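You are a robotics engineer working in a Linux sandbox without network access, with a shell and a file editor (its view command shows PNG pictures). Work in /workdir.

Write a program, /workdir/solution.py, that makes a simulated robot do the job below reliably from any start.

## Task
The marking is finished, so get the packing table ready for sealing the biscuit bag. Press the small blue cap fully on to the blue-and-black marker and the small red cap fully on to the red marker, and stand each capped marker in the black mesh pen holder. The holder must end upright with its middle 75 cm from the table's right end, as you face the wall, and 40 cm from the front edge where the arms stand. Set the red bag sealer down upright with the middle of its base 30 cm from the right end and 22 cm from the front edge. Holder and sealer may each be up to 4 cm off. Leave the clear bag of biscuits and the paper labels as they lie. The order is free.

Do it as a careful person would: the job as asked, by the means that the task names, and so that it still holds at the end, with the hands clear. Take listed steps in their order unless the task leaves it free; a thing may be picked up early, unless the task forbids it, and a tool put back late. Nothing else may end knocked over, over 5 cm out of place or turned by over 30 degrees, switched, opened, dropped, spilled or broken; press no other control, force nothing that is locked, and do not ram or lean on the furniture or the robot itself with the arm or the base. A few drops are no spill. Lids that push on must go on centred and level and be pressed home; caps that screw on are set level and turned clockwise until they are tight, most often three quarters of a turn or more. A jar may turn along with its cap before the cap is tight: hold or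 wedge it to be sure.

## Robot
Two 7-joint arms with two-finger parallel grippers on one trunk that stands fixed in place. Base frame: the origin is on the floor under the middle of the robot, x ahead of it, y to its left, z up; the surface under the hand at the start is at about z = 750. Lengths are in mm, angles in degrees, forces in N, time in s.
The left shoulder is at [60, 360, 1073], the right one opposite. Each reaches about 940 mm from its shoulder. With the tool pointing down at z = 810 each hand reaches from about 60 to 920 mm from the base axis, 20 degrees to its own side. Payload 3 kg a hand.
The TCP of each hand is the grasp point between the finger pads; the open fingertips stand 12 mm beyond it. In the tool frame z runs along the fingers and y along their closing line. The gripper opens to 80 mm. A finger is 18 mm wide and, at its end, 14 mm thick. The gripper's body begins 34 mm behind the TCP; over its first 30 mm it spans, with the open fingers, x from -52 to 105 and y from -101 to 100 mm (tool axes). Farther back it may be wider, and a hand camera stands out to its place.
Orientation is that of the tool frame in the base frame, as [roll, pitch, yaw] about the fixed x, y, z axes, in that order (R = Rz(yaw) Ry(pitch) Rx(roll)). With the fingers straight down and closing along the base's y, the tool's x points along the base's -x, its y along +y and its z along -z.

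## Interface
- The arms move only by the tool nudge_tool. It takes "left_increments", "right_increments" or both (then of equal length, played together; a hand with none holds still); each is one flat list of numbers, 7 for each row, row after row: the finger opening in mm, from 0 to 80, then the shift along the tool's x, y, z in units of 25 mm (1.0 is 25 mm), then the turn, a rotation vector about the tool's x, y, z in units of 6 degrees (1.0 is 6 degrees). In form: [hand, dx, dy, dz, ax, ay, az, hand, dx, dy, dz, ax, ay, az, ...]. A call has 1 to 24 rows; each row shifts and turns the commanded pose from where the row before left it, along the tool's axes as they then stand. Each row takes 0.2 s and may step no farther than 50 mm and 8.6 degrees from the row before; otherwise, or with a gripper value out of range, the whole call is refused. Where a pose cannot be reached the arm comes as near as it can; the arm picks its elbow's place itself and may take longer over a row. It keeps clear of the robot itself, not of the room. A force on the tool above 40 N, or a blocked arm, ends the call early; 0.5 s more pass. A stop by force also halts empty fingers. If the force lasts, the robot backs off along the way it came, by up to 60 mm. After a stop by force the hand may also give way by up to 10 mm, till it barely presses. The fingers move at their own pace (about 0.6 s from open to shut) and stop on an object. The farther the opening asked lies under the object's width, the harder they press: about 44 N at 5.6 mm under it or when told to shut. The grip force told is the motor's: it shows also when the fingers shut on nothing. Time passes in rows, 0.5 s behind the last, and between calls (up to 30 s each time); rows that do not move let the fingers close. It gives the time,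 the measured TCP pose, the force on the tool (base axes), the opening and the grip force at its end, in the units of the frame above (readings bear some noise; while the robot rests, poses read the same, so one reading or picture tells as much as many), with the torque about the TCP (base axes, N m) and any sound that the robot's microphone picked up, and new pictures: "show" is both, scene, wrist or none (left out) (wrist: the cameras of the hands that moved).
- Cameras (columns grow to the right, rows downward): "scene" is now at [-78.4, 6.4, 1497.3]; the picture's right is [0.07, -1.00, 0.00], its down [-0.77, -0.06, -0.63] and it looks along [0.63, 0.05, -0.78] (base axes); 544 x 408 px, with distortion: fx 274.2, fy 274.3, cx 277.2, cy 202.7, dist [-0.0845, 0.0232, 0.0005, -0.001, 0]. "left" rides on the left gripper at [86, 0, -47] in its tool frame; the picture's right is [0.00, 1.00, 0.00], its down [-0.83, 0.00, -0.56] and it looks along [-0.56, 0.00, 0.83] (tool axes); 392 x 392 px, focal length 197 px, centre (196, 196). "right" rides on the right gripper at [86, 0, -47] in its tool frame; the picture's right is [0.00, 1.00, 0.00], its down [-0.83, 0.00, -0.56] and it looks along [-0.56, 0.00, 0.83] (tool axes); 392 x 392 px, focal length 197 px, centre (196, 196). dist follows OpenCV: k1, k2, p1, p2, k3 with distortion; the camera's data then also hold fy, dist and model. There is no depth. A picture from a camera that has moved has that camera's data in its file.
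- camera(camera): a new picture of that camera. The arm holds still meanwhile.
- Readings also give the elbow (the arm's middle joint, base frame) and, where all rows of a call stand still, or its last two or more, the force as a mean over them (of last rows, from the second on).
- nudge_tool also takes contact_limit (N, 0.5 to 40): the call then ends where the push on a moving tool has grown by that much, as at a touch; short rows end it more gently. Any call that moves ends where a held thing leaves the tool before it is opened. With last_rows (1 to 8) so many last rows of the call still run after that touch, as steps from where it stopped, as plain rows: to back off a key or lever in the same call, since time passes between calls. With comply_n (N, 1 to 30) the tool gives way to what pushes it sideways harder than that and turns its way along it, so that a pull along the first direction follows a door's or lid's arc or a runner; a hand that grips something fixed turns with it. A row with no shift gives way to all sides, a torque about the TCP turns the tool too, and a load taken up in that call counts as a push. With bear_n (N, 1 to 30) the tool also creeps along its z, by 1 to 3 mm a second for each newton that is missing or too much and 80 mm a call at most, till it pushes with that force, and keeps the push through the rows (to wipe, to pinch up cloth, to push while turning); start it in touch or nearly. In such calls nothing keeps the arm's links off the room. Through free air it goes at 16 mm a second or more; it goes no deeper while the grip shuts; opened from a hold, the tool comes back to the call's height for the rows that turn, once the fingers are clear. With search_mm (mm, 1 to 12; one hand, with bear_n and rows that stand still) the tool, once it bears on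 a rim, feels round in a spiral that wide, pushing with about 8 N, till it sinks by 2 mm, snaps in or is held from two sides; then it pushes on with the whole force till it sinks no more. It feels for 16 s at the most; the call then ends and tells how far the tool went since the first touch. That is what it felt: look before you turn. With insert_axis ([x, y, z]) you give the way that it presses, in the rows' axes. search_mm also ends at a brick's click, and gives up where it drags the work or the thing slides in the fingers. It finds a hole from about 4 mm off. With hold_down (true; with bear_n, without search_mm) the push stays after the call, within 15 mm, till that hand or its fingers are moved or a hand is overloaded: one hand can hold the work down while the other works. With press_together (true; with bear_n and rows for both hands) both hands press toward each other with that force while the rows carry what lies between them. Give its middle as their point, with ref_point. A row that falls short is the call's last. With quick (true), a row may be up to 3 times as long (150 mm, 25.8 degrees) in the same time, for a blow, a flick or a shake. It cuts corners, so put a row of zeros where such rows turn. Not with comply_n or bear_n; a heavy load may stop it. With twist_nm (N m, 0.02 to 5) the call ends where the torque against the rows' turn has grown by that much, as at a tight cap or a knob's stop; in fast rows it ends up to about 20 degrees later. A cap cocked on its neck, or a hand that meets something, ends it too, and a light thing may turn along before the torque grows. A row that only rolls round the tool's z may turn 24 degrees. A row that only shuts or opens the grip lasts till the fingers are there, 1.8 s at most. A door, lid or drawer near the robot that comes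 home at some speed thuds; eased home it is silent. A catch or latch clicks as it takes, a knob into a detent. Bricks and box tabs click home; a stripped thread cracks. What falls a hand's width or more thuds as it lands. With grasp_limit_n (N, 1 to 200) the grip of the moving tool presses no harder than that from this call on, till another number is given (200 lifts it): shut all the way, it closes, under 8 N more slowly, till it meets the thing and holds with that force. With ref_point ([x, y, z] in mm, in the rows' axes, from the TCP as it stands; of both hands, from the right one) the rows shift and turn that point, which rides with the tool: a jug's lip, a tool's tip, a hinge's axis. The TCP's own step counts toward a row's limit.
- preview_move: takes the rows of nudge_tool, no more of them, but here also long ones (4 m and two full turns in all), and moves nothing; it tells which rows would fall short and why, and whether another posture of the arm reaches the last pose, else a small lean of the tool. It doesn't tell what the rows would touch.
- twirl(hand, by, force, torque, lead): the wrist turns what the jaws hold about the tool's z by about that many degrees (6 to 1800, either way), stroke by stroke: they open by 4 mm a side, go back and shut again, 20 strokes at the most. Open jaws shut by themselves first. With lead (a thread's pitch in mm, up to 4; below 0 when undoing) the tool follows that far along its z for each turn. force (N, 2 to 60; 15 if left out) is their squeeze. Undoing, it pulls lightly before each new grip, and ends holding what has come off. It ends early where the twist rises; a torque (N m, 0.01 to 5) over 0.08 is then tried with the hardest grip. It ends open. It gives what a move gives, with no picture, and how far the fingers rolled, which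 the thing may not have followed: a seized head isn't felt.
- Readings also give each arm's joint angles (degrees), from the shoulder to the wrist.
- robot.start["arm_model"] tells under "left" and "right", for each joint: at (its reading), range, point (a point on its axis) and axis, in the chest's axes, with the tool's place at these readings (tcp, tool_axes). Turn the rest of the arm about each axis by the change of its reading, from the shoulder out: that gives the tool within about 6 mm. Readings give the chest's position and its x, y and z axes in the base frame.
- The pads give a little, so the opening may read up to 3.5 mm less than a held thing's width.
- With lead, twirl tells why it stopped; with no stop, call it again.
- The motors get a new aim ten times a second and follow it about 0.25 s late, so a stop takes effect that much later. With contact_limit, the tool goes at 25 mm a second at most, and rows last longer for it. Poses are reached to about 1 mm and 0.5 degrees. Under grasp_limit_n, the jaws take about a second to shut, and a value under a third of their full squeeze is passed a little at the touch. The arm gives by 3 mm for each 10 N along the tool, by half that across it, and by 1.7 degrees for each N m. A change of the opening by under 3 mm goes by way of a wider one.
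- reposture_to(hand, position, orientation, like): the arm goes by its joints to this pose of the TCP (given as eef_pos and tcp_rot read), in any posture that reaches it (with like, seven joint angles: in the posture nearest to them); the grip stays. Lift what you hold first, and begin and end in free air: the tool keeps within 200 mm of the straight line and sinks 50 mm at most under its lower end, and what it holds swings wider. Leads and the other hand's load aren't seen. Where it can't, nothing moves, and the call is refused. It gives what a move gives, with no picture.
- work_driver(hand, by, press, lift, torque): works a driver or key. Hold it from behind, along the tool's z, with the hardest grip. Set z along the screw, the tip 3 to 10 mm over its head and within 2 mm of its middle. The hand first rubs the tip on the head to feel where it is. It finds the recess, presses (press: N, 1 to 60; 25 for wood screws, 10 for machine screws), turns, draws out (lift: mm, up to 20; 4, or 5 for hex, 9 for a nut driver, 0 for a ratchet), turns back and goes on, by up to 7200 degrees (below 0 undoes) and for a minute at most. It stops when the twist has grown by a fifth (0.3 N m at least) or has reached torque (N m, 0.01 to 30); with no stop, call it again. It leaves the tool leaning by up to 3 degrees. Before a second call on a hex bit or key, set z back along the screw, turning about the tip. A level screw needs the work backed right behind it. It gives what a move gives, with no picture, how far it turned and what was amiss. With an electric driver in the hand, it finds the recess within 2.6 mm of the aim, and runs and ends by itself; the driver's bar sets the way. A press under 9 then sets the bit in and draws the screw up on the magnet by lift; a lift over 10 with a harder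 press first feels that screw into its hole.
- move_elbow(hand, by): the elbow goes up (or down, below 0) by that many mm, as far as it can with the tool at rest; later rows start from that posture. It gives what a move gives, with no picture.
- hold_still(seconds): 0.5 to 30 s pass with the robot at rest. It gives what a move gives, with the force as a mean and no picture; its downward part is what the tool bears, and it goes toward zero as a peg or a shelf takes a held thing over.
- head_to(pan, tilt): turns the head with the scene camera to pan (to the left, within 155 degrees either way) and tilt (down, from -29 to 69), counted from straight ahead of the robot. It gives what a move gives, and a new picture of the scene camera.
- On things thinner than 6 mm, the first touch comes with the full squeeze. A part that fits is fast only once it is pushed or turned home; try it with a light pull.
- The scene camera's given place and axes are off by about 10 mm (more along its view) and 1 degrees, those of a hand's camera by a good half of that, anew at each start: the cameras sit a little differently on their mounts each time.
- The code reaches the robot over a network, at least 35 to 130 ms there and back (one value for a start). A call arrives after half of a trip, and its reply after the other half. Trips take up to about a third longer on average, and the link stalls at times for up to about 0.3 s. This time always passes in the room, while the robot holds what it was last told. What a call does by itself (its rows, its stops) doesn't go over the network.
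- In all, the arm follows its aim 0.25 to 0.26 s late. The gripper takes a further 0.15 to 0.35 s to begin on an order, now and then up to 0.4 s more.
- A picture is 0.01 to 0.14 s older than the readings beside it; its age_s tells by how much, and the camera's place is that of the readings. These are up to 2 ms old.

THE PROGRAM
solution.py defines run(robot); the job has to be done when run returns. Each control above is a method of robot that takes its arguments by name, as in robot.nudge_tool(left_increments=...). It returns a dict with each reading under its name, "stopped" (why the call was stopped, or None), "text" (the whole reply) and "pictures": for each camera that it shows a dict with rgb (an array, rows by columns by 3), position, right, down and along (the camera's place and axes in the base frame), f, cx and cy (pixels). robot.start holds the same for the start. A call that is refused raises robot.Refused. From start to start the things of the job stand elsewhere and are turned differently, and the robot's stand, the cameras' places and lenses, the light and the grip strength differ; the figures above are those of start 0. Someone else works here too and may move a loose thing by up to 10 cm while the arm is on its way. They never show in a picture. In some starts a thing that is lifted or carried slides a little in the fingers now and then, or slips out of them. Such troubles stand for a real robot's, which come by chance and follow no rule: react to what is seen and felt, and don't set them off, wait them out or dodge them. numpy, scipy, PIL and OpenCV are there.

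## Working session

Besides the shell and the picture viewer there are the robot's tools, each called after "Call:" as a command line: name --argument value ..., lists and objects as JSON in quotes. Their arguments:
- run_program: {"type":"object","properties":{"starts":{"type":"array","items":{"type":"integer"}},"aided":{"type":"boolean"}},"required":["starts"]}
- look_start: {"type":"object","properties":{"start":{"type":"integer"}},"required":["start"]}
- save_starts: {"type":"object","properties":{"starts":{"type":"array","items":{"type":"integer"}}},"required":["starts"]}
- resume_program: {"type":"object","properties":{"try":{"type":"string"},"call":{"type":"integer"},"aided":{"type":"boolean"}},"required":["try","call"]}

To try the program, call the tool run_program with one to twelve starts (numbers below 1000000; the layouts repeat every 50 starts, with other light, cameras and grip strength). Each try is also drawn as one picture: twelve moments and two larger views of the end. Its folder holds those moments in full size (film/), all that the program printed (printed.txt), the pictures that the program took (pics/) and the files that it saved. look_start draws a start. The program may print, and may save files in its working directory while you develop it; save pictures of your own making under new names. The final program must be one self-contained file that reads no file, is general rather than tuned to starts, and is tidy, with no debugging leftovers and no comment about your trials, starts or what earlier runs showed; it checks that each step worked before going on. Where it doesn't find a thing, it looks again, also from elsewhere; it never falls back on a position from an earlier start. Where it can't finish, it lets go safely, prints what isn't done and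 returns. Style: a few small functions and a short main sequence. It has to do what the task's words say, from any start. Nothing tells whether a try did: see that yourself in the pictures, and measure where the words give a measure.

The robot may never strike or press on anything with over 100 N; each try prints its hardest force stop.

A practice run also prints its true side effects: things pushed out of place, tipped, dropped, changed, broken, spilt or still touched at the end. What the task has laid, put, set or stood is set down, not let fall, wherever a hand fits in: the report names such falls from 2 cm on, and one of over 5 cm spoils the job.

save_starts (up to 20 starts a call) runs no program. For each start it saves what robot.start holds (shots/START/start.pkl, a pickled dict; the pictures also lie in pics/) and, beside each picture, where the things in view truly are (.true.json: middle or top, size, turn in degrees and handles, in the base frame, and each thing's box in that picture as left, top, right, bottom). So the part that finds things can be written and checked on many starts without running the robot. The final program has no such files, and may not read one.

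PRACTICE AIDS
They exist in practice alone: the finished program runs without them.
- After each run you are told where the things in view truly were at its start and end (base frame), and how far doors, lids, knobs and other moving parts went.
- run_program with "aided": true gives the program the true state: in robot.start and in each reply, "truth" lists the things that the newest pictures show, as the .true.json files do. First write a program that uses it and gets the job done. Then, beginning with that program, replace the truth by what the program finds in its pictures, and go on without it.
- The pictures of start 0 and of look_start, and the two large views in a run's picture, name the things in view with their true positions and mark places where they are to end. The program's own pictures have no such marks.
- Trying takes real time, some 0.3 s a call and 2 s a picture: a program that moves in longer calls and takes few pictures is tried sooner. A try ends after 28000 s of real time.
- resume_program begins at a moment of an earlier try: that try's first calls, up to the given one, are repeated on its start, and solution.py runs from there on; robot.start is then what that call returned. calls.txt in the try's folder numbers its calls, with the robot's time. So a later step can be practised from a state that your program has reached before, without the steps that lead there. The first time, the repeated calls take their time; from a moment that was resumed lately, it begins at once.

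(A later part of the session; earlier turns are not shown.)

```bash
cd /workdir; cat dev/p1_see.py
```

```text
"""Get the packing table ready: cap both markers, stand them in the pen holder, place holder and sealer.

Lengths are in mm and angles in degrees; a pose is a 4 x 4 matrix in the base frame.
"""
from collections import Counter
from contextlib import suppress
from copy import copy
from itertools import product

import cv2
import numpy as np
from scipy.optimize import least_squares
from scipy.spatial import ConvexHull
from scipy.spatial.distance import cdist
from scipy.spatial.transform import Rotation

TABLE_Z, TABLE_DEPTH, WORK_WIDTH = 750.0, 730.0, 1200.0
GOALS = {"holder": (400.0, 750.0), "sealer": (220.0, 300.0)}  # from the front edge, from the right end
X, Y, Z = np.eye(3)
inv, norm = np.linalg.inv, np.linalg.norm


class Setback(Exception):
    """A step did not work; the robot looks again and has another go."""


class NoWay(Setback):
    """An arm has no clear way to any of the poses asked for."""


# ---------------------------------------------------------------- poses

def pose(at=(0, 0, 0), turn=(0, 0, 0)):
    """The pose at a point, turned by a rotation vector."""
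    T = np.eye(4)
    T[:3, :3] = cv2.Rodrigues(np.radians(np.asarray(turn, float)))[0]
    T[:3, 3] = at
    return T


def aimed(at, z, x):
    """The pose at a point with this z axis and its x axis as near as can be to x."""
    z = np.asarray(z, float) / norm(z)
    y = np.cross(z, x)
    y /= norm(y)
    T = pose(at)
    T[:3, :3] = np.column_stack([np.cross(y, z), y, z])
    return T


def place(T, points):
    return np.asarray(points, float) @ T[:3, :3].T + T[:3, 3]


def turn_between(A, B):
    """The rotation vector, in base axes, that takes A's axes to B's."""
    return Rotation.from_matrix(B[:3, :3] @ A[:3, :3].T).as_rotvec(degrees=True)


def apart(A, B):
    return norm(A[:3, 3] - B[:3, 3])


def heading(direction):
    return np.degrees(np.arctan2(direction[1], direction[0]))


def hand_down(at, yaw=0.0, pitch=0.0):
    """Fingers down, camera toward the robot at yaw 0; pitch swings the fingers away from the camera."""
    return pose(at, Z * yaw) @ pose(turn=Y * (180 - pitch))


# ---------------------------------------------------------------- the things and their shapes

def rod(*rings):
    """A round convex solid along z from (z, radius) pairs."""
    angles = np.linspace(0, 2 * np.pi, 16, endpoint=False)
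    return np.array([[r * np.cos(a), r * np.sin(a), z] for z, r in rings for a in angles])


def box(xs, ys, zs):
    return np.array(list(product(xs, ys, zs)), float)


def rounded_square(half, z, corner=10.0):
    ring = pose(turn=Z * 11.25)[:3, :3] @ rod((z, corner)).T
    return ring.T + np.sign(ring.T) * [half - corner, half - corner, 0]


def pad_shape(opening):
    """The dark finger pads, in the tool frame."""
    half = np.array([[9.5, 0.5, -6.1], [9.7, 8.7, -6.4], [7.1, 3.9, 9.7], [8.5, 9.4, 8.3], [6.9, -0.3, 9.8]])
    pad = np.vstack([half, half * [-1, 1, 1]]) + [0.7, opening / 2, 0]
    return [("dark", pad), ("dark", pad * [1, -1, 1])]


def finger_solids(opening, sides=(1, -1)):
    """What the fingers hide, in the tool frame."""
    y = opening / 2
    tip = box((-9.5, 9.5), (y, y + 15), (-9, 10))
    root = np.vstack([box((-10, 10), (y + 7, y + 20), (-7,)), box((-11, 11), (y + 6, y + 28), (-24, -35))])
    return [solid * [1, side, 1] for solid in (tip, root) for side in sides]


# A marker's z points to its tip and a cap's z out of its mouth; holder and sealer stand on z = 0.
TIP, MOUTH, CAP_SEAT = 65.0, 13.5, 56.0
HOLDER_RIM, HOLDER_FLOOR = 92.0, 4.0
SEALER_ARM = pose((-98, 0, 69), Y * 17.2)
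END_FOR_END = pose(turn=Y * 180)
SEATED = pose(Z * CAP_SEAT) @ END_FOR_END
CAP = rod((-MOUTH, 4.1), (-12, 4.4), (MOUTH, 4.8))
DIRECTIONS = np.array([d / norm(d) for d in box(*[range(-2, 3)] * 3) if abs(d).max() == 2])


class Thing:
    """A thing on the table: convex solids, each with the tint that sets it off, and where it is."""

    def __init__(self, kind, colour, width, shape, berth=0.0):
        self.kind, self.colour, self.width, self.berth = kind, colour, width, berth
        self.small = kind in ("marker", "cap")
        self.name = f"{colour} {kind}" if self.small else kind
        self.pose = None
        self.capped, self.in_holder = False, None
        self.reshape(shape)

    def reshape(self, shape):
        self.shape, self.planes = shape, []
        for _, solid in shape:
            normals = np.vstack([ConvexHull(solid).equations[:, :3], DIRECTIONS])
            normals = np.unique(normals.round(4), axis=0)
            self.planes.append((normals.T, (solid @ normals.T).max(axis=0)))
        points = np.vstack([np.linspace(solid[:, None], solid, 13).reshape(-1, 3) for _, solid in shape])
        cell = max(6, norm(np.ptp(points, axis=0)) / 16)
        self.filling = points[np.unique((points / cell).round(), axis=0, return_index=True)[1]]

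    def set_capped(self, capped):
        self.capped = capped
        self.reshape(marker_shape(self.colour, capped))

    def distance(self, points):
        local = place(inv(self.pose), points)
        gaps = [(local @ normals - offsets).max(axis=1) for normals, offsets in self.planes]
        return np.min(gaps, axis=0) - self.berth


def marker_shape(colour, capped=False):
    front = (colour, place(SEATED, CAP)) if capped else ("dark", rod((42, 3.1), (50, 3.1), (56, 1.7)))
    return [(colour, rod((-TIP, 4.2), (-42, 5.1), (-18, 4.6))),
            ("any", rod((-18, 4.5), (42, 4.5))), front]


def known_things():
    holder = np.vstack([rounded_square(37, 0), rounded_square(41.5, 89), rounded_square(40.5, HOLDER_RIM)])
    base = np.vstack([box((-117, 117), (-34.5, 34.5), (3, 40)), box((-116, 116), (-27, 27), (57,))])
    arm = np.vstack([box((-10, 10), (-11, 11), (-8,)), box((-10, 10), (-18, 18), (220,))])
    things = [Thing("sealer", "red", 36.5, [("red", base), ("red", place(SEALER_ARM, arm))], berth=10),
              Thing("holder", "dark", 2.3, [("dark", holder)])]
    things += [Thing("marker", colour, 8.4, marker_shape(colour)) for colour in ("blue", "red")]
    things += [Thing("cap", colour, 9.6, [(colour, CAP)]) for colour in ("blue", "red")]
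    things += [Thing("bag", "yellow", 0, [("yellow", rod((0, 70), (26, 55)))]),
               Thing("wall", "any", 0, [("any", box((TABLE_DEPTH, 2000), (-2000, 3000), (0, 1500)))])]
    return {thing.name: thing for thing in things}


# ---------------------------------------------------------------- seeing

# The share of a thing's silhouette, and the number of its points, that must lie on edges for it to count as found.
LEAST_FIT = {"sealer": (0.5, 25), "holder": (0.65, 25), "marker": (0.42, 55), "cap": (0.42, 11)}


class View:
    """A picture, the pose of its camera, and maps of how strongly each tint shows."""

    def __init__(self, picture, camera):
        self.camera, self.f = camera, picture["f"]
        self.middle = np.array([picture["cx"], picture["cy"]]) - 0.5
        rgb = cv2.GaussianBlur(picture["rgb"].astype(np.float32), (0, 0), 0.6)
        rgb /= np.median(rgb[:len(rgb) * 3 // 5].reshape(-1, 3), axis=0) + 1
        r, g, b = cv2.split(rgb)
        self.tint = {"red": np.maximum(r - 1.5 * g, -0.6), "blue": np.maximum(b - 1.5 * g, -0.6),
                     "dark": -(r + g + b) / 3, "any": g, "table": np.log((r + b + 0.1) / (2 * g + 0.1))}
        self.patches = {"red": r > 1.45 * np.maximum(g, b) + 0.06, "blue": b > 1.2 * np.maximum(g, r) + 0.05,
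                        "dark": cv2.blur(rgb.max(axis=2), (5, 5)) < 0.3,
                        "yellow": (np.minimum(r, g) > 1.5 * b + 0.05) & (g > 0.7 * r)}
        usual = cv2.medianBlur((g * 100).clip(0, 255).astype(np.uint8), 31) / 100
        plain = (abs(g - usual) < 0.3 * usual) & (self.tint["table"] > -0.06)
        self.bare = (plain & ~np.any(list(self.patches.values()), axis=0)).astype(np.float32)
        without_lines = cv2.morphologyEx(g, cv2.MORPH_CLOSE, np.ones((7, 7)))
        self.thin = cv2.dilate((g < 0.75 * without_lines).astype(np.float32), None)
        self.clear = np.ones(g.shape, np.float32)

    def relative_to(self, frame):
        view = copy(self)
        view.camera = inv(frame) @ self.camera
        return view

    def local(self, points):
        return (points - self.camera[:3, 3]) @ self.camera[:3, :3]

    def pixels(self, points):
        local = self.local(points)
        return local[..., :2] / np.maximum(local[..., 2:], 5) * self.f + self.middle

    def on_level(self, pixels, z):
        """Where the rays through these pixels meet the level z."""
        rays = np.insert((pixels - self.middle) / self.f, 2, 1, axis=-1) @ self.camera[:3, :3].T
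        return self.camera[:3, 3] + rays * ((z - self.camera[2, 3]) / np.minimum(rays[..., 2:], -0.05))

    def hull(self, solid):
        return cv2.convexHull(self.pixels(solid).clip(-3000, 3000).astype(np.float32))

    def hide(self, solids):
        for solid in solids:
            if self.local(solid)[:, 2].max() > 20:
                cv2.fillConvexPoly(self.clear, self.hull(solid).round().astype(np.int32), 0)


def sample(image, pixels):
    flat = pixels.astype(np.float32).reshape(-1, pixels.shape[-2], 2)
    return cv2.remap(image, flat, None, cv2.INTER_LINEAR).reshape(pixels.shape[:-1])


def outline(view, shape, T):
    """For each solid: its tint, points of its silhouette (thing's frame) and their outward normals (picture)."""
    solids = [place(T, solid) for _, solid in shape]
    if min(view.local(solid)[:, 2].min() for solid in solids) < 15:
        return
    hulls = [view.hull(solid) for solid in solids]
    for k, (tint, solid) in enumerate(shape):
        flat = view.pixels(solids[k])
        ring = cv2.convexHull(flat.astype(np.float32), returnPoints=False)[:, 0]
        sides = flat[np.roll(ring, -1)] - flat[ring]
        lengths = norm(sides, axis=1) + 1e-9
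        ends = np.cumsum(lengths)
        count = int(np.clip(ends[-1] / 2, 12, 70))
        along = (np.arange(count) + 0.5) * ends[-1] / count
        side = np.searchsorted(ends, along)
        share = ((ends[side] - along) / lengths[side])[:, None]
        points = share * solid[ring[side]] + (1 - share) * solid[np.roll(ring, -1)[side]]
        normals = (sides[:, ::-1] * [1, -1] / lengths[:, None])[side]
        outer = np.array([all(cv2.pointPolygonTest(hull, tuple(p), False) < 0
                              for hull in hulls[:k] + hulls[k + 1:])
                          for p in view.pixels(place(T, points)) + normals * 0.7])
        if outer.any():
            yield tint, points[outer], normals[outer]


def contrast(view, tint, pixels, normals, span):
    """How much more of the tint lies just inside these pixels than just outside."""
    step = sample(view.tint[tint], pixels - normals * span) - sample(view.tint[tint], pixels + normals * span)
    seen = np.minimum(*(sample(view.clear, pixels + normals * s) for s in (-span, span))) > 0.9
    return (abs(step) if tint == "any" else step) * seen, seen


def scan(shape, views, T, shifts, span):
    """The best of the shifted poses by the contrast along the silhouette, and its score."""
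    total, count = np.zeros(len(shifts)), np.zeros(len(shifts))
    for view in views:
        for tint, points, normals in outline(view, shape, T):
            step, seen = contrast(view, tint, view.pixels(place(T, points) + shifts[:, None]), normals, span)
            total += step.clip(-0.3, 0.6).sum(axis=1)
            count += seen.sum(axis=1)
    scores = total / (count + 0.3 * count.max() + 1)
    return scores.max(), pose(shifts[scores.argmax()]) @ T


def edges(views, shape, T, reach):
    """Match points of the silhouette to the nearest strong edges, up to so many pixels away."""
    steps = np.arange(-reach, reach + 0.1, 0.5)
    for view in views:
        for tint, points, normals in outline(view, shape, T):
            pixels = view.pixels(place(T, points))
            step, seen = contrast(view, tint, pixels[:, None] + normals[:, None] * steps[:, None],
                                  normals[:, None], 1.0)
            best = (step * np.exp(-0.5 * (steps / reach) ** 2)).argmax(axis=1)
            strength = step[np.arange(len(best)), best]
            peak = (step - 0.6 * strength[:, None]).clip(0) * (abs(steps - steps[best, None]) < 2.1)
            offset = peak @ steps / (peak.sum(axis=1) + 1e-9)
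            keep = seen[:, abs(steps) < 1.1].all(axis=1)
            weight = ((strength - 0.04) / 0.12).clip(0, 1)
            yield view, points[keep], normals[keep], (pixels + normals * offset[:, None])[keep], weight[keep]


def fit(shape, views, T, slack, reaches=(6, 3, 2, 2), within=1.3):
    """Fit a pose to the views. slack gives how far it may be off along and about its own axes (0: not at all).

    Returns the pose, the share of its visible silhouette that lies on edges, and how many points that is.
    """
    slack = np.asarray(slack, float)
    free, x = np.diag(slack)[slack > 0], np.zeros(np.count_nonzero(slack))

    def moved(x):
        return T @ pose(*(x @ free).reshape(2, 3))

    def misses(x, matches):
        P = moved(x)
        return [((view.pixels(place(P, points)) - found) * normals).sum(axis=1)
                for view, points, normals, found, _ in matches]

    for reach in reaches:
        matches = list(edges(views, shape, moved(x), reach))
        weights = np.concatenate([[]] + [match[4] for match in matches])
        if len(weights) < 8:
            return T, 0.0, 0
        x = least_squares(lambda x: np.r_[np.concatenate(misses(x, matches)) * weights, x], x,
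                          bounds=(-2.5, 2.5), loss="cauchy", f_scale=max(0.7, reach / 4), x_scale="jac", max_nfev=12).x
    good = (abs(np.concatenate(misses(x, matches))) < within) & (weights > 0.4)
    return moved(x), good.mean(), good.sum()


def grid(*axes):
    return box(*[np.arange(-reach, reach + 0.01, step) for reach, step in axes])


def camera_pose(picture):
    return aimed(picture["position"], picture["along"], picture["right"])


def find_mount(pictures, opening, mount):
    """The camera's true pose in the tool frame, from where the finger pads show, and how well they fit."""
    views = [View(picture, np.eye(4)) for picture in pictures]
    shape = pad_shape(opening)
    _, tool = scan(shape, views, inv(mount), grid((13, 1.3), (13, 1.3), (39, 3)), 3)
    shape = [(tint, place(tool, solid)) for tint, solid in shape]
    shift, share, _ = fit(shape, views, np.eye(4), (8, 8, 20, 0.12, 0.12, 0.3))
    return inv(shift @ tool), share


def table_edge(views, T, offsets, span):
    """How clearly, and at which of the offsets along T's x, the table's colour begins over this span of T's y."""
    ground = place(T, box(offsets, span, (0,))).reshape(len(offsets), -1, 3)
    total = count = 0
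    for view in views:
        pixels = view.pixels(ground)
        tint = sample(view.tint["table"], pixels)
        seen = (sample(view.clear, pixels) > 0.9) & (abs(tint) < 0.2)
        both = seen[6:] & seen[:-6]
        total = total + ((tint[6:] - tint[:-6]).clip(-0.08, 0.08) * both).sum(axis=1)
        count = count + both.sum(axis=1)
    scores = np.convolve(total / (count + 60), np.ones(5) / 5, "same")
    return scores.max(), offsets[3 + scores.argmax()]


def find_table(views):
    """The pose of the table's front right corner, or None: its front edge is before the robot, its end to the right."""
    found = []
    for yaw in range(-10, 11, 2):
        T = pose(Z * TABLE_Z, Z * yaw)
        front, x = table_edge(views, T, np.arange(120, 560, 3), np.arange(-400, 500, 3))
        end, y = table_edge(views, T @ pose(turn=Z * 90), np.arange(-1000, -300, 3), -x - np.arange(0, TABLE_DEPTH, 3))
        found.append((front + end, min(front, end), T @ pose((x, y, 0))))
    _, clearness, T = max(found, key=lambda f: f[0])
    find_table.dbg = [round(float(f[0]), 3) for f in found[3:8]], round(float(clearness), 3)
    return T if clearness > 0.025 else None


def blobs(view, colour, z, areas):
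    """Patches of a colour whose area on the level z is in this range: their middles and headings."""
    _, labels, stats, _ = cv2.connectedComponentsWithStats((view.patches[colour] * view.clear).astype(np.uint8))
    for k in 1 + np.flatnonzero(stats[1:, 4] >= 4):
        points = view.on_level(np.argwhere(labels == k)[:, ::-1].astype(float), z)
        middle = points.mean(axis=0)
        if areas[0] < len(points) * (view.local(middle)[2] / view.f) ** 2 < areas[1]:
            yield middle, heading(np.linalg.svd(points - middle, full_matrices=False)[2][0])


def lying(at, yaw):
    return aimed((*at[:2], TABLE_Z + 4.9), pose(turn=Z * yaw)[:3, 0], Z)


def guesses(thing, view):
    """For each patch that could be the thing: its middle, poses to start from, and how far to look around them."""
    if thing.kind == "sealer":
        for at, _ in blobs(view, "red", TABLE_Z + 70, (4000, 90000)):
            yield at, [pose((*at[:2], TABLE_Z), Z * yaw) for yaw in range(0, 360, 12)], (108, 9)
    elif thing.kind == "holder":
        for at, _ in blobs(view, "dark", TABLE_Z + 35, (1800, 25000)):
            yield at, [pose((*at[:2], TABLE_Z), Z * yaw) for yaw in range(0, 90, 9)], (64, 4)
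    elif thing.kind == "marker":
        for at, yaw in blobs(view, thing.colour, TABLE_Z + 5, (130, 1000)):
            turns = [yaw + flip + off for flip in (0, 180) for off in (-8, -4, 0, 4, 8)]
            yield at, [lying(at, turn) @ pose(Z * 41.5) for turn in turns], (8, 2)
    else:
        for at, _ in blobs(view, thing.colour, TABLE_Z + MOUTH, (20, 520)):
            yield at, [aimed(at, -Z, X)], (8, 2)
        for at, yaw in blobs(view, thing.colour, TABLE_Z + 5, (60, 520)):
            yield at, [lying(at, yaw + off) for off in (-15, 0, 15)], (6, 2)


def is_lying(T):
    return abs(T[2, 2]) < 0.5


def on_table(thing, T):
    """The nearest pose in which the thing rests on the table."""
    if thing.kind in ("sealer", "holder"):
        return aimed((*T[:2, 3], TABLE_Z), Z, T[:3, 0])
    if thing.kind == "cap" and not is_lying(T):
        return aimed((*T[:2, 3], TABLE_Z + MOUTH), -Z, X)
    return lying(T[:3, 3], heading(T[:2, 2]))


def on_work_area(table, point):
    depth, width, _ = place(inv(table), point)
    return -40 < depth < TABLE_DEPTH and -40 < width < WORK_WIDTH


def coloured(thing, views, T, start, end):
    """The share of this stretch of a rod's axis that shows the rod's colour, over the views that see it."""
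    points = place(T, np.outer(range(start, end, 2), Z))
    seen = np.array([sample(view.clear, view.pixels(points)) > 0.9 for view in views])
    shown = np.array([sample(view.patches[thing.colour].astype(np.float32), view.pixels(points)) for view in views])
    return (shown * seen).sum() / (seen.sum() + 1e-9)


def has_its_colour(thing, view, T):
    """Whether a rod is coloured where it should be, unlike a piece of cord with much the same outline."""
    rear, middle, front = (coloured(thing, [view], T, *stretch) for stretch in ((-62, -43), (-9, 10), (47, 66)))
    return (middle if thing.kind == "cap" else max(rear, front) - middle) > 0.6


def fit_on_table(thing, views, T):
    if not thing.small:
        return fit(thing.shape, views, T, (15, 15, 0, 0, 0, 12), (7, 5, 4, 3), 2.5)
    T, share, count = fit(thing.shape, views, T, (0, 15, 15, 12, 0, 0) if is_lying(T) else (15, 15, 0, 0, 0, 0))
    return (T, share, count) if any(has_its_colour(thing, view, T) for view in views) else (T, 0.0, 0)


def find(thing, views, table, others):
    """The pose of a thing on the table, or None. Patches that are part of the other things are passed over."""
    found = [] if thing.pose is None else [fit_on_table(thing, views, on_table(thing, thing.pose))]
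    tried = []
    for view in [] if found and found[0][1] > 0.8 and found[0][2] > 20 else views:
        taken = [view.hull(place(other.pose, solid)) for other in others for _, solid in other.shape
                 if other.colour == thing.colour or other.kind in ("sealer", "holder")]
        for at, poses, around in guesses(thing, view):
            if (on_work_area(table, at)
                    and all(cv2.pointPolygonTest(hull, tuple(view.pixels(at)), True) < -1.5 for hull in taken)
                    and all(norm(at - before) > 0.5 * around[0] for before in tried)):
                tried.append(at)
                shifts = grid(around, around, (0, 1))
                _, T = max((scan(thing.shape, views, T, shifts, 1 + around[1] / 3) for T in poses), key=lambda s: s[0])
                found.append(fit_on_table(thing, views, T))
    T, share, count = max(found, key=lambda f: f[1] ** 2 * min(f[2], 40), default=(None, 0, 0))
    thing.dbg = (round(share, 2), count, len(found))
    if share < LEAST_FIT[thing.kind][0] or count < LEAST_FIT[thing.kind][1]:
        return None
    if thing.kind == "cap" and thing.pose is not None and T[:3, 2] @ thing.pose[:3, 2] < -0.7:
        return T @ END_FOR_END  # a lying cap's ends look alike, so it keeps the way round that it was thought to have
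    return T


def clutter(views, points):
    """The share of these points of the table that no view shows to be bare."""
    return 1 - np.max([sample(view.bare * view.clear, view.pixels(points)) for view in views], axis=0).mean(axis=-1)


def find_biscuits(views, table):
    spots = [at for view in views for at, _ in blobs(view, "yellow", TABLE_Z + 10, (80, 9000))
             if on_work_area(table, at)]
    return pose((*np.median(spots, axis=0)[:2], TABLE_Z)) if spots else None


def cord_crosses(views, bag):
    """Whether a thin dark line, the sealer's cord, runs right through the heap of biscuits."""
    reach = np.r_[-130:-70:3, 70:130:3]
    lines = np.array([place(bag @ pose(turn=Z * turn), box(reach, (aside,), (3,)))
                      for turn in range(0, 180, 2) for aside in range(-60, 61, 3)])
    cord_crosses.dbg = [round(float(sample(view.thin * view.clear, view.pixels(lines)).mean(axis=1).max()), 2) for view in views]
    return any(sample(view.thin * view.clear, view.pixels(lines)).mean(axis=1).max() > 0.6 for view in views)


def find_hold(shape, views, hold, give, swing):
    """How a rod sits between the fingers, from views in the tool frame.

    It may have slid along the tool's x and z by give, and turned about the closing line by swing.
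    """
    shifts = grid((give[0], 2), (0, 1), (give[1], 2))
    starts = [(scan(shape, views, pose(turn=Y * angle) @ hold, shifts, 1.5), angle)
              for angle in range(-swing, swing + 1, 3)]
    (_, best), _ = max(starts, key=lambda s: s[0][0] * (1 - abs(s[1]) / 150 - apart(s[0][1], hold) / 400))
    fits = []
    for T in (hold, best):
        shift, share, count = fit([(tint, place(T, solid)) for tint, solid in shape], views, np.eye(4),
                                  np.array([give[0], 0, give[1], 0, swing, 0]) / 4, (3, 2, 2))
        fits.append((count * (1.1 if T is hold else 1), share, shift @ T))
    _, share, T = max(fits, key=lambda f: f[0])
    find_hold.dbg = round(share, 2), int(_)
    return T if share > 0.4 else hold
```

```bash
cd /workdir; cat dev/p2_arm.py
```

```text
# ---------------------------------------------------------------- the arms

OPEN, FINGERTIP, ARM_GAP = 80.0, 12.4, 28.0
HAND_BALLS = np.array([(0, y, z, 33) for y in (-69, -35, 0, 35, 69) for z in (-67, -96)]
                      + [(0, y, -50, 16) for y in (-86, -52, -17, 17, 52, 86)]
                      + [(86, 0, -57, 22), (55, 0, -68, 22), (0, 0, -140, 50), (0, 0, -195, 55)], float)


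def raised(T, by):
    return pose(Z * by) @ T


def glide(A, B, step=40.0, laps=0):
    """The poses of the rows from A to B: a straight line, swinging the tool's axis and rolling about it."""
    axis = np.cross(A[:3, 2], B[:3, 2])
    swing = axis / (norm(axis) + 1e-12) * np.degrees(np.arctan2(norm(axis), A[:3, 2] @ B[:3, 2]))
    roll = heading((inv(pose(turn=swing) @ A) @ B)[:2, 0])
    roll -= 360 * laps * np.sign(roll)
    count = int(np.ceil(max(apart(A, B) / step, (norm(swing) + abs(roll)) / min(8.0, 2 + step / 5)) - 1e-6))
    path = []
    for share in np.linspace(0, 1, count + 1)[1:]:
        path.append(pose(turn=swing * share) @ A @ pose(turn=Z * roll * share))
        path[-1][:3, 3] = A[:3, 3] + (B[:3, 3] - A[:3, 3]) * share
    return path


def legs(poses):
    return [T for A, B in zip(poses, poses[1:]) for T in glide(A, B, 25)]


class Arm:
    """One arm with its gripper and camera. It may hold a thing (load) at a pose in the tool frame (hold)."""

    def __init__(self, cell, side):
        start = cell.robot.start
        self.cell, self.side, self.outward = cell, side, 1 if side == "left" else -1
        self.model = {key: np.array(value, float) for key, value in start["arm_model"][side].items()}
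        self.chest = aimed(start["chest position"], start["chest axes"][2], start["chest axes"][0])
        self.shoulder = place(self.chest, self.model["point"][0])
        self.opening, self.load, self.hold, self.taken_at = OPEN, None, None, None
        self.given = self.mount = inv(self.pose) @ camera_pose(start["pictures"][side])

    def read(self, what):
        return np.array(self.cell.readings[f"{self.side}_{what}"], float)

    @property
    def pose(self):
        return pose(self.read("eef_pos"), Rotation.from_euler("xyz", self.read("tcp_rot"), True).as_rotvec(True))

    @property
    def other(self):
        return self.cell.right if self.side == "left" else self.cell.left

    # -- where it can go

    def chain(self, joints):
        """The tool's pose, and a point and the axis of each joint, at these joint angles."""
        T, points, axes = self.chest, [], []
        for point, axis, angle in zip(self.model["point"], self.model["axis"], joints - self.model["at"]):
            points.append(place(T, point))
            axes.append(T[:3, :3] @ axis)
            turn = pose(turn=axis * angle)
            turn[:3, 3] = point - turn[:3, :3] @ point
            T = T @ turn
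        tool = aimed(self.model["tcp"], self.model["tool_axes"][2], self.model["tool_axes"][0])
        return T @ tool, np.array(points), np.array(axes)

    def solve(self, goal, joints):
        """Joint angles near these that reach the goal well inside their ranges, or None."""
        low, high = self.model["range"].T
        for _ in range(6):
            T, points, axes = self.chain(joints)
            miss = np.r_[(goal[:3, 3] - T[:3, 3]) / 300, np.radians(turn_between(T, goal))]
            if norm(miss) < 0.006:
                return joints if (low + 8 < joints).all() and (joints < high - 8).all() and joints[3] > 42 else None
            jacobian = np.hstack([np.cross(axes, T[:3, 3] - points) / 300, axes]).T
            joints = joints + np.degrees(jacobian.T @ np.linalg.solve(jacobian @ jacobian.T + 0.002 * np.eye(6), miss))
        return None

    def hand_balls(self, opening):
        """Balls (x, y, z, radius) that fill the hand and what it holds, in the tool frame."""
        fingers = [(x, side * (opening / 2 + y), z, r) for side in (1, -1)
                   for x, y, z, r in ((-3, 7, 5, 7.4), (3, 7, 5, 7.4), (0, 10, -10, 11), (0, 14, -25, 13))]
        load = np.insert(place(self.hold, self.load.filling), 3, 0, axis=1) if self.load else np.zeros((0, 4))
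        return np.vstack([HAND_BALLS, fingers, load])

    def link_balls(self, joints):
        _, points, _ = self.chain(joints)
        links = [np.linspace(points[a], points[b], count) for a, b, count in ((1, 3, 4), (3, 5, 7))]
        return np.insert(np.vstack(links), 3, 66, axis=1)

    def balls(self, path, opening):
        hand = self.hand_balls(opening)
        return np.vstack([np.column_stack([place(T, hand[:, :3]), hand[:, 3]]) for T in path])

    def body(self):
        return np.vstack([self.balls([self.pose], self.read("gripper_width")),
                          self.link_balls(self.read("joint angles"))])

    def room(self, balls, ignore=()):
        """How far the balls stay from the things on the table, the wall and the other arm."""
        points, radii = balls[:, :3], balls[:, 3]
        gaps = [thing.distance(points) for thing in self.cell.obstacles() if thing not in ignore]
        if self.other not in ignore:
            other = self.other.body()
            gaps.append((cdist(points, other[:, :3]) - other[:, 3]).min(axis=1) - ARM_GAP)
        return min(((gap - radii).min() for gap in gaps), default=np.inf)

    def trace(self, path, joints):
        """The joint angles along a path, or None if it leaves the arm's reach."""
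        angles = [joints]
        for T in path:
            angles.append(self.solve(T, angles[-1]))
            if angles[-1] is None:
                return None
        return angles

    def follow(self, path, joints, margin, opening, ignore=()):
        """The joint angles at the end of a path that is in reach and clear by the margin, else None."""
        if not path:
            return joints
        balls = self.balls(path, opening)
        if (balls[:, 2] - balls[:, 3]).min() < TABLE_Z - 4 or self.room(balls, ignore) < margin:
            return None
        angles = self.trace(path, joints)
        if angles and self.room(np.vstack([self.link_balls(q) for q in angles[1:]]), ignore) >= margin:
            return angles[-1]
        return None

    def can_do(self, poses, margin, opening, ignore=()):
        """Whether the arm, coming from its usual posture, could pass straight through these poses."""
        path = poses[:1] + legs(poses)
        if self.room(self.balls(path, opening), ignore) < margin:
            return False
        usual = self.model["at"]
        ways = (self.trace(glide(self.chain(usual)[0], poses[0], 80, laps), usual) for laps in (0, 1))
        return any(way and self.follow(path, way[-1], margin, opening, ignore) is not None for way in ways)

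    def routes(self, goal, step):
        """Paths to the goal, low ones first, then ones by way of the arm's own side. A load goes straight if it can."""
        start = self.pose
        top = max(start[2, 3], goal[2, 3])
        heights = ([0, top] if self.load else [top, 0]) + [top + rise for rise in (30, 70, 130, 200, 290)]
        for aside, height, laps in product((False, True), heights, (0, 1)):
            up, over = (raised(T, max(0, height - T[2, 3])) for T in (start, goal))
            middle = up.copy()
            if aside:
                middle[:2, 3] = 470, 260 * self.outward
            yield (glide(start, up, step) + glide(up, middle, step) + glide(middle, over, step, laps)
                   + glide(over, goal, step))

    def plan(self, options, opening, ignore=(), step=40.0):
        """Of options (a pose to go to, then poses to pass straight through), the first that has a clear way.

        Returns its number and the path to its first pose. The straight legs may touch what is to be ignored.
        """
        joints, present = self.read("joint angles"), self.room(self.body())
        for margin in (20, 8, 2):
            for number, poses in enumerate(options):
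                if not self.can_do(poses, margin / 2, opening, ignore):
                    continue
                for path in self.routes(poses[0], step):
                    there = self.follow(path, joints, min(margin, present - 2), opening)
                    if there is not None and self.follow(legs(poses), there, margin / 2, opening, ignore) is not None:
                        return number, path
        raise NoWay(f"no clear way for the {self.side} arm")

    # -- moving

    def play(self, path, **options):
        """Run rows through these poses; returns why the arm was stopped, or None."""
        poses = [self.pose] + path
        steps = [inv(A) @ B for A, B in zip(poses, poses[1:])]
        rows = [[self.opening, *T[:3, 3] / 25, *turn_between(np.eye(4), T) / 6] for T in steps]
        for first in range(0, len(rows), 24):
            increments = {f"{self.side}_increments": np.ravel(rows[first:first + 24]).tolist()}
            stopped = self.cell.call("nudge_tool", **increments, **options)["stopped"]
            for arm in (self, self.other):
                if arm.load and arm.read("gripper_width") < 0.4 * arm.load.width:
                    lost, arm.load = arm.load, None
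                    raise Setback(f"the {lost.name} slipped out of the fingers")
            if stopped:
                return stopped
        return None

    def move(self, goal, step=40.0, **options):
        return self.play(glide(self.pose, goal, step), **options)

    def settle(self, goal, within=0.5):
        """Move, and mend the small miss that a move leaves."""
        for _ in range(4):
            if apart(self.pose, goal) < within and norm(turn_between(self.pose, goal)) < 2 * within:
                return
            if self.move(goal):
                raise Setback(f"the {self.side} arm met something")
        if apart(self.pose, goal) > within + 2:
            raise Setback(f"the {self.side} arm fell short")

    def reach(self, options, ignore=(), step=40.0, **guard):
        """Go to the first pose of the first option that can be done, and return that option's number."""
        number, path = self.plan(options, self.read("gripper_width") if self.load else self.opening, ignore, step)
        if self.play(path, **guard):
            raise Setback(f"the {self.side} arm met something on its way")
        self.settle(options[number][0], 6)
        return number

    def set_fingers(self, opening):
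        self.opening = opening
        self.play([self.pose] * 5)
        return float(self.read("gripper_width"))

    # -- looking

    def snap(self):
        return self.cell.robot.camera(camera=self.side)["pictures"][self.side]

    def calibrate(self, pictures):
        """Find the camera's true place on the hand from pictures taken with open fingers."""
        mount, share = find_mount(pictures, float(self.read("gripper_width")), self.given)
        if share > 0.5:
            self.mount = mount

    def view(self, picture):
        tool = camera_pose(picture) @ inv(self.given)
        view = View(picture, tool @ self.mount)
        view.hide(place(tool, solid) for solid in finger_solids(self.read("gripper_width")))
        other = self.other.pose
        nearer = np.sign(place(inv(other), view.camera[:3, 3])[1])
        view.hide(place(other, solid) for solid in finger_solids(self.other.read("gripper_width"), [nearer]))
        return view

    def look(self):
        return self.view(self.snap())
```

```bash
cd /workdir; sed -n 1,330p dev/p3_job.py
```

```text
# ---------------------------------------------------------------- the table as the robot knows it

# Places, yaws and pitches from which each hand looks over the table: first, and then if something is missing.
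LOOKOUTS = ({"right": [((470, -430, 1110), 0, -30), ((620, -270, 1130), 0, -12)],
             "left": [((600, 100, 1110), -20, -12), ((470, 290, 1100), 0, -22)]},
            {"right": [((600, -480, 1110), -20, -10), ((700, -150, 1110), 30, -10), ((480, -200, 1110), 60, -15)],
             "left": [((660, 400, 1110), 20, -10), ((720, 160, 1110), -30, -10), ((450, 200, 1100), -60, -15)]})
WORK = ("sealer", "holder", "blue marker", "red marker", "blue cap", "red cap")
FILM = 60.0  # the bag's clear film hardly shows; it is given this much room round the biscuits


class Cell:
    """The robot, its latest readings, and what it knows of the table."""

    def __init__(self, robot):
        self.robot, self.readings, self.snapped = robot, robot.start, False
        self.things, self.table, self.views = known_things(), None, []
        self.left, self.right = Arm(self, "left"), Arm(self, "right")

    def call(self, control, **arguments):
        self.readings = getattr(self.robot, control)(**arguments)
        self.snapped |= any("heard" in line and "snap" in line for line in self.readings["text"].splitlines())
        return self.readings

    def obstacles(self):
        return [thing for thing in self.things.values() if thing.pose is not None]

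    def stowed(self):
        return [thing for thing in self.things.values() if thing.in_holder is not None]

    def goal(self, thing):
        return place(self.table, (*GOALS[thing.name], 0))

    def put(self, thing, T):
        thing.pose = T
        for marker in self.stowed() if thing.kind == "holder" else []:
            marker.pose = None if T is None else T @ marker.in_holder

    def update(self, thing, views):
        """Find a thing in these views; returns whether it was found."""
        others = [other for other in self.obstacles() if other is not thing and other.name in WORK]
        T = find(thing, views, self.table, others)
        if T is not None:
            self.put(thing, T)
        return T is not None


def shows_in_holder(cell, marker, views, needed=2):
    """Whether so many views agree on a marker's colour above the holder; if so, it is entered as standing in it."""
    holder = cell.things["holder"]
    if holder.pose is None:
        return False
    points = grid((60, 3), (60, 3), (15, 3)) + Z * 118
    votes = sum(sample(view.patches[marker.colour] * view.clear, view.pixels(place(holder.pose, points)))
                for view in views)
    if votes.max() < needed - 0.7:
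        return False
    if marker.in_holder is None:
        top = points[votes > votes.max() - 0.3].mean(axis=0)
        marker.in_holder = aimed(top * (1 - CAP_SEAT / norm(top)), top, X)
    cell.put(holder, holder.pose)
    return True


def locate_marker(cell, marker):
    """Look for a marker in the holder and on the table, and see whether its cap is on."""
    def colour_at(start, end):
        return coloured(marker, cell.views, marker.pose, start, end)

    if marker.capped and shows_in_holder(cell, marker, cell.views):
        return True
    if marker.in_holder is not None:
        marker.pose = None
    if not cell.update(marker, cell.views):
        return marker.capped and shows_in_holder(cell, marker, cell.views, needed=1)
    if marker.capped and colour_at(22, 39) > colour_at(-38, -21):
        marker.pose = marker.pose @ pose(Z * 4.5) @ END_FOR_END
    marker.in_holder = None
    marker.set_capped(colour_at(47, 66) > 0.4)
    return True


def locate(cell, thing):
    """Look for a thing in the latest views of the table; returns whether it is accounted for."""
    if thing.kind == "marker":
        return locate_marker(cell, thing)
    if thing.kind == "cap" and cell.things[f"{thing.colour} marker"].capped:
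        thing.pose = None
        return True
    return cell.update(thing, cell.views)


def survey(cell):
    """Look over the table until its corner and everything on it are found."""
    cell.views, missing = [], WORK
    for lookouts in LOOKOUTS:
        for arm in (cell.right, cell.left):
            cell.views += look_from(arm, lookouts[arm.side])
        if cell.table is None:
            cell.table = cell.things["wall"].pose = find_table(cell.views)
        if cell.table is not None:
            cell.things["bag"].pose = find_biscuits(cell.views, cell.table)
            missing = [name for name in WORK if not locate(cell, cell.things[name])]
        if not missing:
            return
    for name in missing:
        cell.things[name].in_holder = None
        cell.put(cell.things[name], None)
    if "sealer" in missing or "holder" in missing:
        raise Setback("not found: " + ", ".join(missing))


def look_from(arm, lookouts):
    pictures = []
    arm.opening = OPEN
    for at, yaw, pitch in lookouts:
        arm.reach([[hand_down(at + shift, yaw, pitch)] for shift in (0 * Z, 60 * Z, -90 * X, 200 * Y * arm.outward)])
        pictures.append(arm.snap())
    if arm.mount is arm.given:
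        arm.calibrate(pictures)
    return [arm.view(picture) for picture in pictures]


def stand_by(arm):
    """Take the arm out of the other one's way; with a thing in the hand it stays low."""
    arm.reach([[hand_down((x, y * arm.outward, z), yaw * arm.outward)] for z, y, x, yaw
               in product((815, 900, 1100) if arm.load else (1100,), (400, 470), (520, 450), (-45, 0))])


def withdraw(arm):
    """Take the empty hand high up on its own side, and the arm back into its usual posture."""
    home = hand_down((520, 330 * arm.outward, 1200))
    try:
        arm.reach([[home]])
    except NoWay:
        arm.move(raised(arm.pose, home[2, 3] - arm.pose[2, 3]), 5, contact_limit=6)
    arm.cell.call("reposture_to", hand=arm.side, position=home[:3, 3].tolist(), orientation=[180, 0, 180],
                  like=arm.model["at"].tolist())


def free_spots(cell, film=FILM):
    """Points of the table between the arms, first those on bare table, far from things and from the front edge."""
    spots = place(cell.table, box(range(120, 301, 30), range(330, 841, 30), (0,)))
    gaps = np.min([thing.distance(spots) - film * (thing.kind == "bag") for thing in cell.obstacles()], axis=0)
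    depths = place(inv(cell.table), spots)[:, 0]
    costs = (abs(spots[:, 1] + 40) / 5 - np.minimum(gaps, 120) - np.minimum(depths, 200) / 2
             + 400 * clutter(cell.views, spots[:, None] + grid((72, 4), (72, 4), (0, 1))))
    return spots[np.argsort(costs)[:30]]


# ---------------------------------------------------------------- picking up and setting down

HOVER, LIFT, CORD_LIFT = 70.0, 22.0, 110.0
JAWS = {"marker": 21.0, "cap": 28.0, "holder": 34.0, "sealer": 72.0}


def tilted(T, pitches):
    return [T @ pose(turn=Y * pitch) for pitch in pitches]


def across(T, along, yaw, pitch):
    """The hand's pose for gripping a lying rod at this point along it, with the fingertips just off the table."""
    height = FINGERTIP * np.cos(np.radians(pitch)) + 8 * abs(np.sin(np.radians(pitch))) + 0.3
    return hand_down((*place(T, Z * along)[:2], TABLE_Z + height), heading(T[:2, 2]) + yaw, pitch)


def grasps(thing, T, only_to_move=False):
    """Poses of the hand for taking a thing from this pose, such that it can be worked with or only be moved."""
    if thing.kind == "holder":
        walls = [T @ hand_down(place(pose(turn=Z * wall), (0, 38, HOLDER_RIM - 20)), wall + flip)
                 for wall, flip in product((0, 90, 180, 270), (0, 180))]
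        return [G for wall in walls for G in tilted(wall, (0, 15, -15, 30, -30, 45))]
    if thing.kind == "sealer":
        top = T @ SEALER_ARM @ pose(Z * 195)
        sides = [aimed(top[:3, 3], -Z, T[:3, 0] * sign) for sign in (1, -1)]
        faces = [aimed(top[:3, 3], -top[:3, 2], T[:3, 1] * sign) for sign in (1, -1)]
        return [G for grip in sides + faces for G in tilted(grip, (0, 15, -15, 30, -30, 45, -45))]
    if not is_lying(T):
        return [hand_down((*T[:2, 3], TABLE_Z + 18.5), yaw, pitch)
                for yaw, pitch in product(range(0, 360, 20), (0, 12, -15, -30))]
    if only_to_move:
        return [across(T, along, yaw, pitch) for along, yaw, pitch
                in product((0, -30, 30) if thing.kind == "marker" else (0,), (0, 180), (0, 12, -20, -40))]
    if thing.kind == "cap":
        return [across(T, -5, 180, pitch) for pitch in (-42, -32)]
    if thing.capped:
        return [across(T, CAP_SEAT + 3, 0, pitch) for pitch in (-42, -32)]
    return [across(T, along, 0, pitch) for along, pitch in product((0, -18), (0, 12, -12, -24))]


def awkwardness(arm, G):
    outward = (G[:3, 3] - arm.shoulder)[:2]
    return (norm(turn_between(hand_down(G[:3, 3], heading(outward)), G)) / 6
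            + np.degrees(np.arccos(min(1, -G[2, 2]))) + norm(outward) / 20)


def sight(cell, thing, views):
    """Find a thing again in these views. The sealer is too big to be found anew from close by."""
    before = thing.pose
    if not cell.update(thing, views) or (thing.kind == "sealer" and apart(before, thing.pose) > 30):
        raise Setback(f"the {thing.name} is not where it was")


def on_bag(cell, thing):
    bag = cell.things["bag"]
    return thing.small and bag.pose is not None and bag.distance(thing.pose[None, :3, 3])[0] < 30


def approach(arm, thing, only_to_move, onward):
    """Bring the hand over a thing and look at it from there; returns the pose at which to grasp it, and the view."""
    may_touch = [thing, arm.cell.things["bag"]] if only_to_move and on_bag(arm.cell, thing) else [thing]
    for _ in range(4):
        options = sorted(grasps(thing, thing.pose, only_to_move),
                         key=lambda G: awkwardness(arm, G) + apart(G, thing.pose) / 4)
        planned = options[arm.reach([[raised(G, HOVER), G, *onward(G)] for G in options], may_touch)]
        view = arm.look()
        sight(arm.cell, thing, [view])
        miss, grasp = min(((apart(G, planned) + norm(turn_between(G, planned)), G)
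                           for G in grasps(thing, thing.pose, only_to_move)), key=lambda pair: pair[0])
        if miss < 14 and arm.room(arm.balls([grasp], arm.opening), may_touch) > 0:
            return grasp, view
    raise Setback(f"the {thing.name} does not stay put")


def ease_aside(arm, grasp, view):
    """Slide a lying rod away from something flat beside it, such as the sealer's cord, that is in a finger's way."""
    def in_the_way(side):
        strip = place(grasp, box(range(-30, 31, 3), range(8 * side, 60 * side, 2 * side), (0,)))
        strip[:, 2] = TABLE_Z
        return clutter([view], strip)

    arm.set_fingers(JAWS["marker"])
    arm.move(raised(grasp, 5), 2)
    arm.set_fingers(0)
    arm.move(arm.pose @ pose(Y * 28 * min((1, -1), key=in_the_way)), 3, contact_limit=5)


def pick(arm, thing, only_to_move=False, onward=lambda G: []):
    """Grasp a thing on the table and lift it a little. onward gives poses that the hand must then be able to reach."""
    if thing.pose is None:
        raise Setback(f"the {thing.name} was not found")
    arm.opening = JAWS[thing.kind]
    grasp, view = approach(arm, thing, only_to_move, onward)
    arm.settle(raised(grasp, 28), 0.8)
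    near = raised(grasp, 5)
    if not arm.play(glide(arm.pose, near, 3) + glide(near, grasp, 0.5), contact_limit=3) and apart(arm.pose, grasp) > 1:
        arm.move(grasp, 0.5, contact_limit=3)
    short = arm.pose[2, 3] - grasp[2, 3]
    if only_to_move and on_bag(arm.cell, thing):
        arm.move(raised(arm.pose, 2))  # it lies higher there, and the film must not be pinched
        short = 0
    width = arm.set_fingers(0) if short < 2.2 else 0
    if not 0.5 * thing.width < width < 1.1 * thing.width + 1.6:
        if is_lying(thing.pose) and (2.2 <= short < 7 or width > thing.width):
            ease_aside(arm, grasp, view)
        let_go(arm)
        raise Setback(f"the {thing.name} was missed")
    arm.load, arm.taken_at, arm.hold = thing, arm.pose, inv(arm.pose) @ thing.pose
    if thing.small:
        arm.hold = centred(arm.hold)
    arm.cell.put(thing, None)
    arm.move(raised(arm.pose, LIFT), 8)
    if thing.kind == "sealer" and arm.read("force")[2] > -5:
        raise Setback("the sealer did not come off the table")


def centred(hold):
    """Closing fingers bring a rod to lie midway between them; its y axis is taken along their closing line."""
    axis = hold[:3, 2] * [1, 0, 1]
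    return aimed(hold[:3, 3] * [1, 0, 1], axis, np.cross(axis, Y))


def let_go(arm):
    """Open the fingers and draw the hand up."""
    thing, arm.load = arm.load, None
    if thing:
        arm.cell.put(thing, arm.pose @ arm.hold)
    arm.set_fingers(min(OPEN, arm.read("gripper_width") + (30 if arm.read("gripper_width") > 15 else 16)))
    arm.move(raised(arm.pose, HOVER), 20)


def touch_down(arm, goal, force):
    """Lower the load until it rests, which is expected at the goal; returns how much higher it did."""
    if arm.pose[2, 3] < goal[2, 3] + 30 or not arm.move(raised(goal, 12), 4, contact_limit=force):
        arm.move(raised(goal, -16), 1.5, contact_limit=force)
    return arm.pose[2, 3] - goal[2, 3]


def shifted(T, spot, turn):
    """The move along the table that brings the pose T to a point and turns it there."""
    return pose(spot, Z * turn) @ pose((*-T[:2, 3], -TABLE_Z))


def set_down(arm, places, lift=LIFT):
    """Set the load down as it was picked up, at the first of these places (a point and a turn) that can be done."""
    thing, T = arm.load, arm.taken_at @ arm.hold
    guard, force = ({"contact_limit": 5}, 6) if thing.kind == "sealer" else ({}, 2.5)
    rise = TABLE_Z - place(T, np.vstack([solid for _, solid in thing.shape]))[:, 2].min() if thing.small else 0
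    goals = [raised(shifted(T, spot, turn) @ arm.taken_at, rise) for spot, turn in places]
    touch_down(arm, goals[arm.reach([[raised(G, lift), G] for G in goals], step=25, **guard)], force)
    let_go(arm)


def lay_down(arm):
    """Empty the hand: a small thing goes back to its place or to a free spot, else the load is lowered where it is."""
    if arm.load and arm.load.small:
        home = np.r_[(arm.taken_at @ arm.hold)[:2, 3], TABLE_Z]
        with suppress(Setback):
            set_down(arm, product([home, *free_spots(arm.cell)[:12]], (0, 45, -45, 90, -90, 180)))
    if arm.load:
        touch_down(arm, raised(arm.pose, arm.taken_at[2, 3] - arm.pose[2, 3]), 6 if arm.load.kind == "sealer" else 2.5)
        let_go(arm)


def carry(cell, thing, spots):
    """Carry the holder or the sealer to the first of these points of the table that can be done."""
    arm, bag = cell.left if thing.kind == "holder" else cell.right, cell.things["bag"].pose
    swing = thing.pose[:3, 0] * (10 if thing.kind == "sealer" else 0)  # the sealer swings back as it hangs
    lay_down(arm)
    stand_by(arm.other)
    pick(arm, thing, onward=lambda G: [raised(G, 45), raised(pose(spots[0] - thing.pose[:3, 3]) @ G, 45)])
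    lift = LIFT
    if thing.kind == "sealer" and bag is not None and cord_crosses(cell.views, bag):
        lift = CORD_LIFT
        arm.move(raised(arm.taken_at, lift), 10)
    set_down(arm, product(spots + swing, (0, 20, -20, 45, -45, 90, -90)), lift)
    sight(cell, thing, [arm.look()])
```

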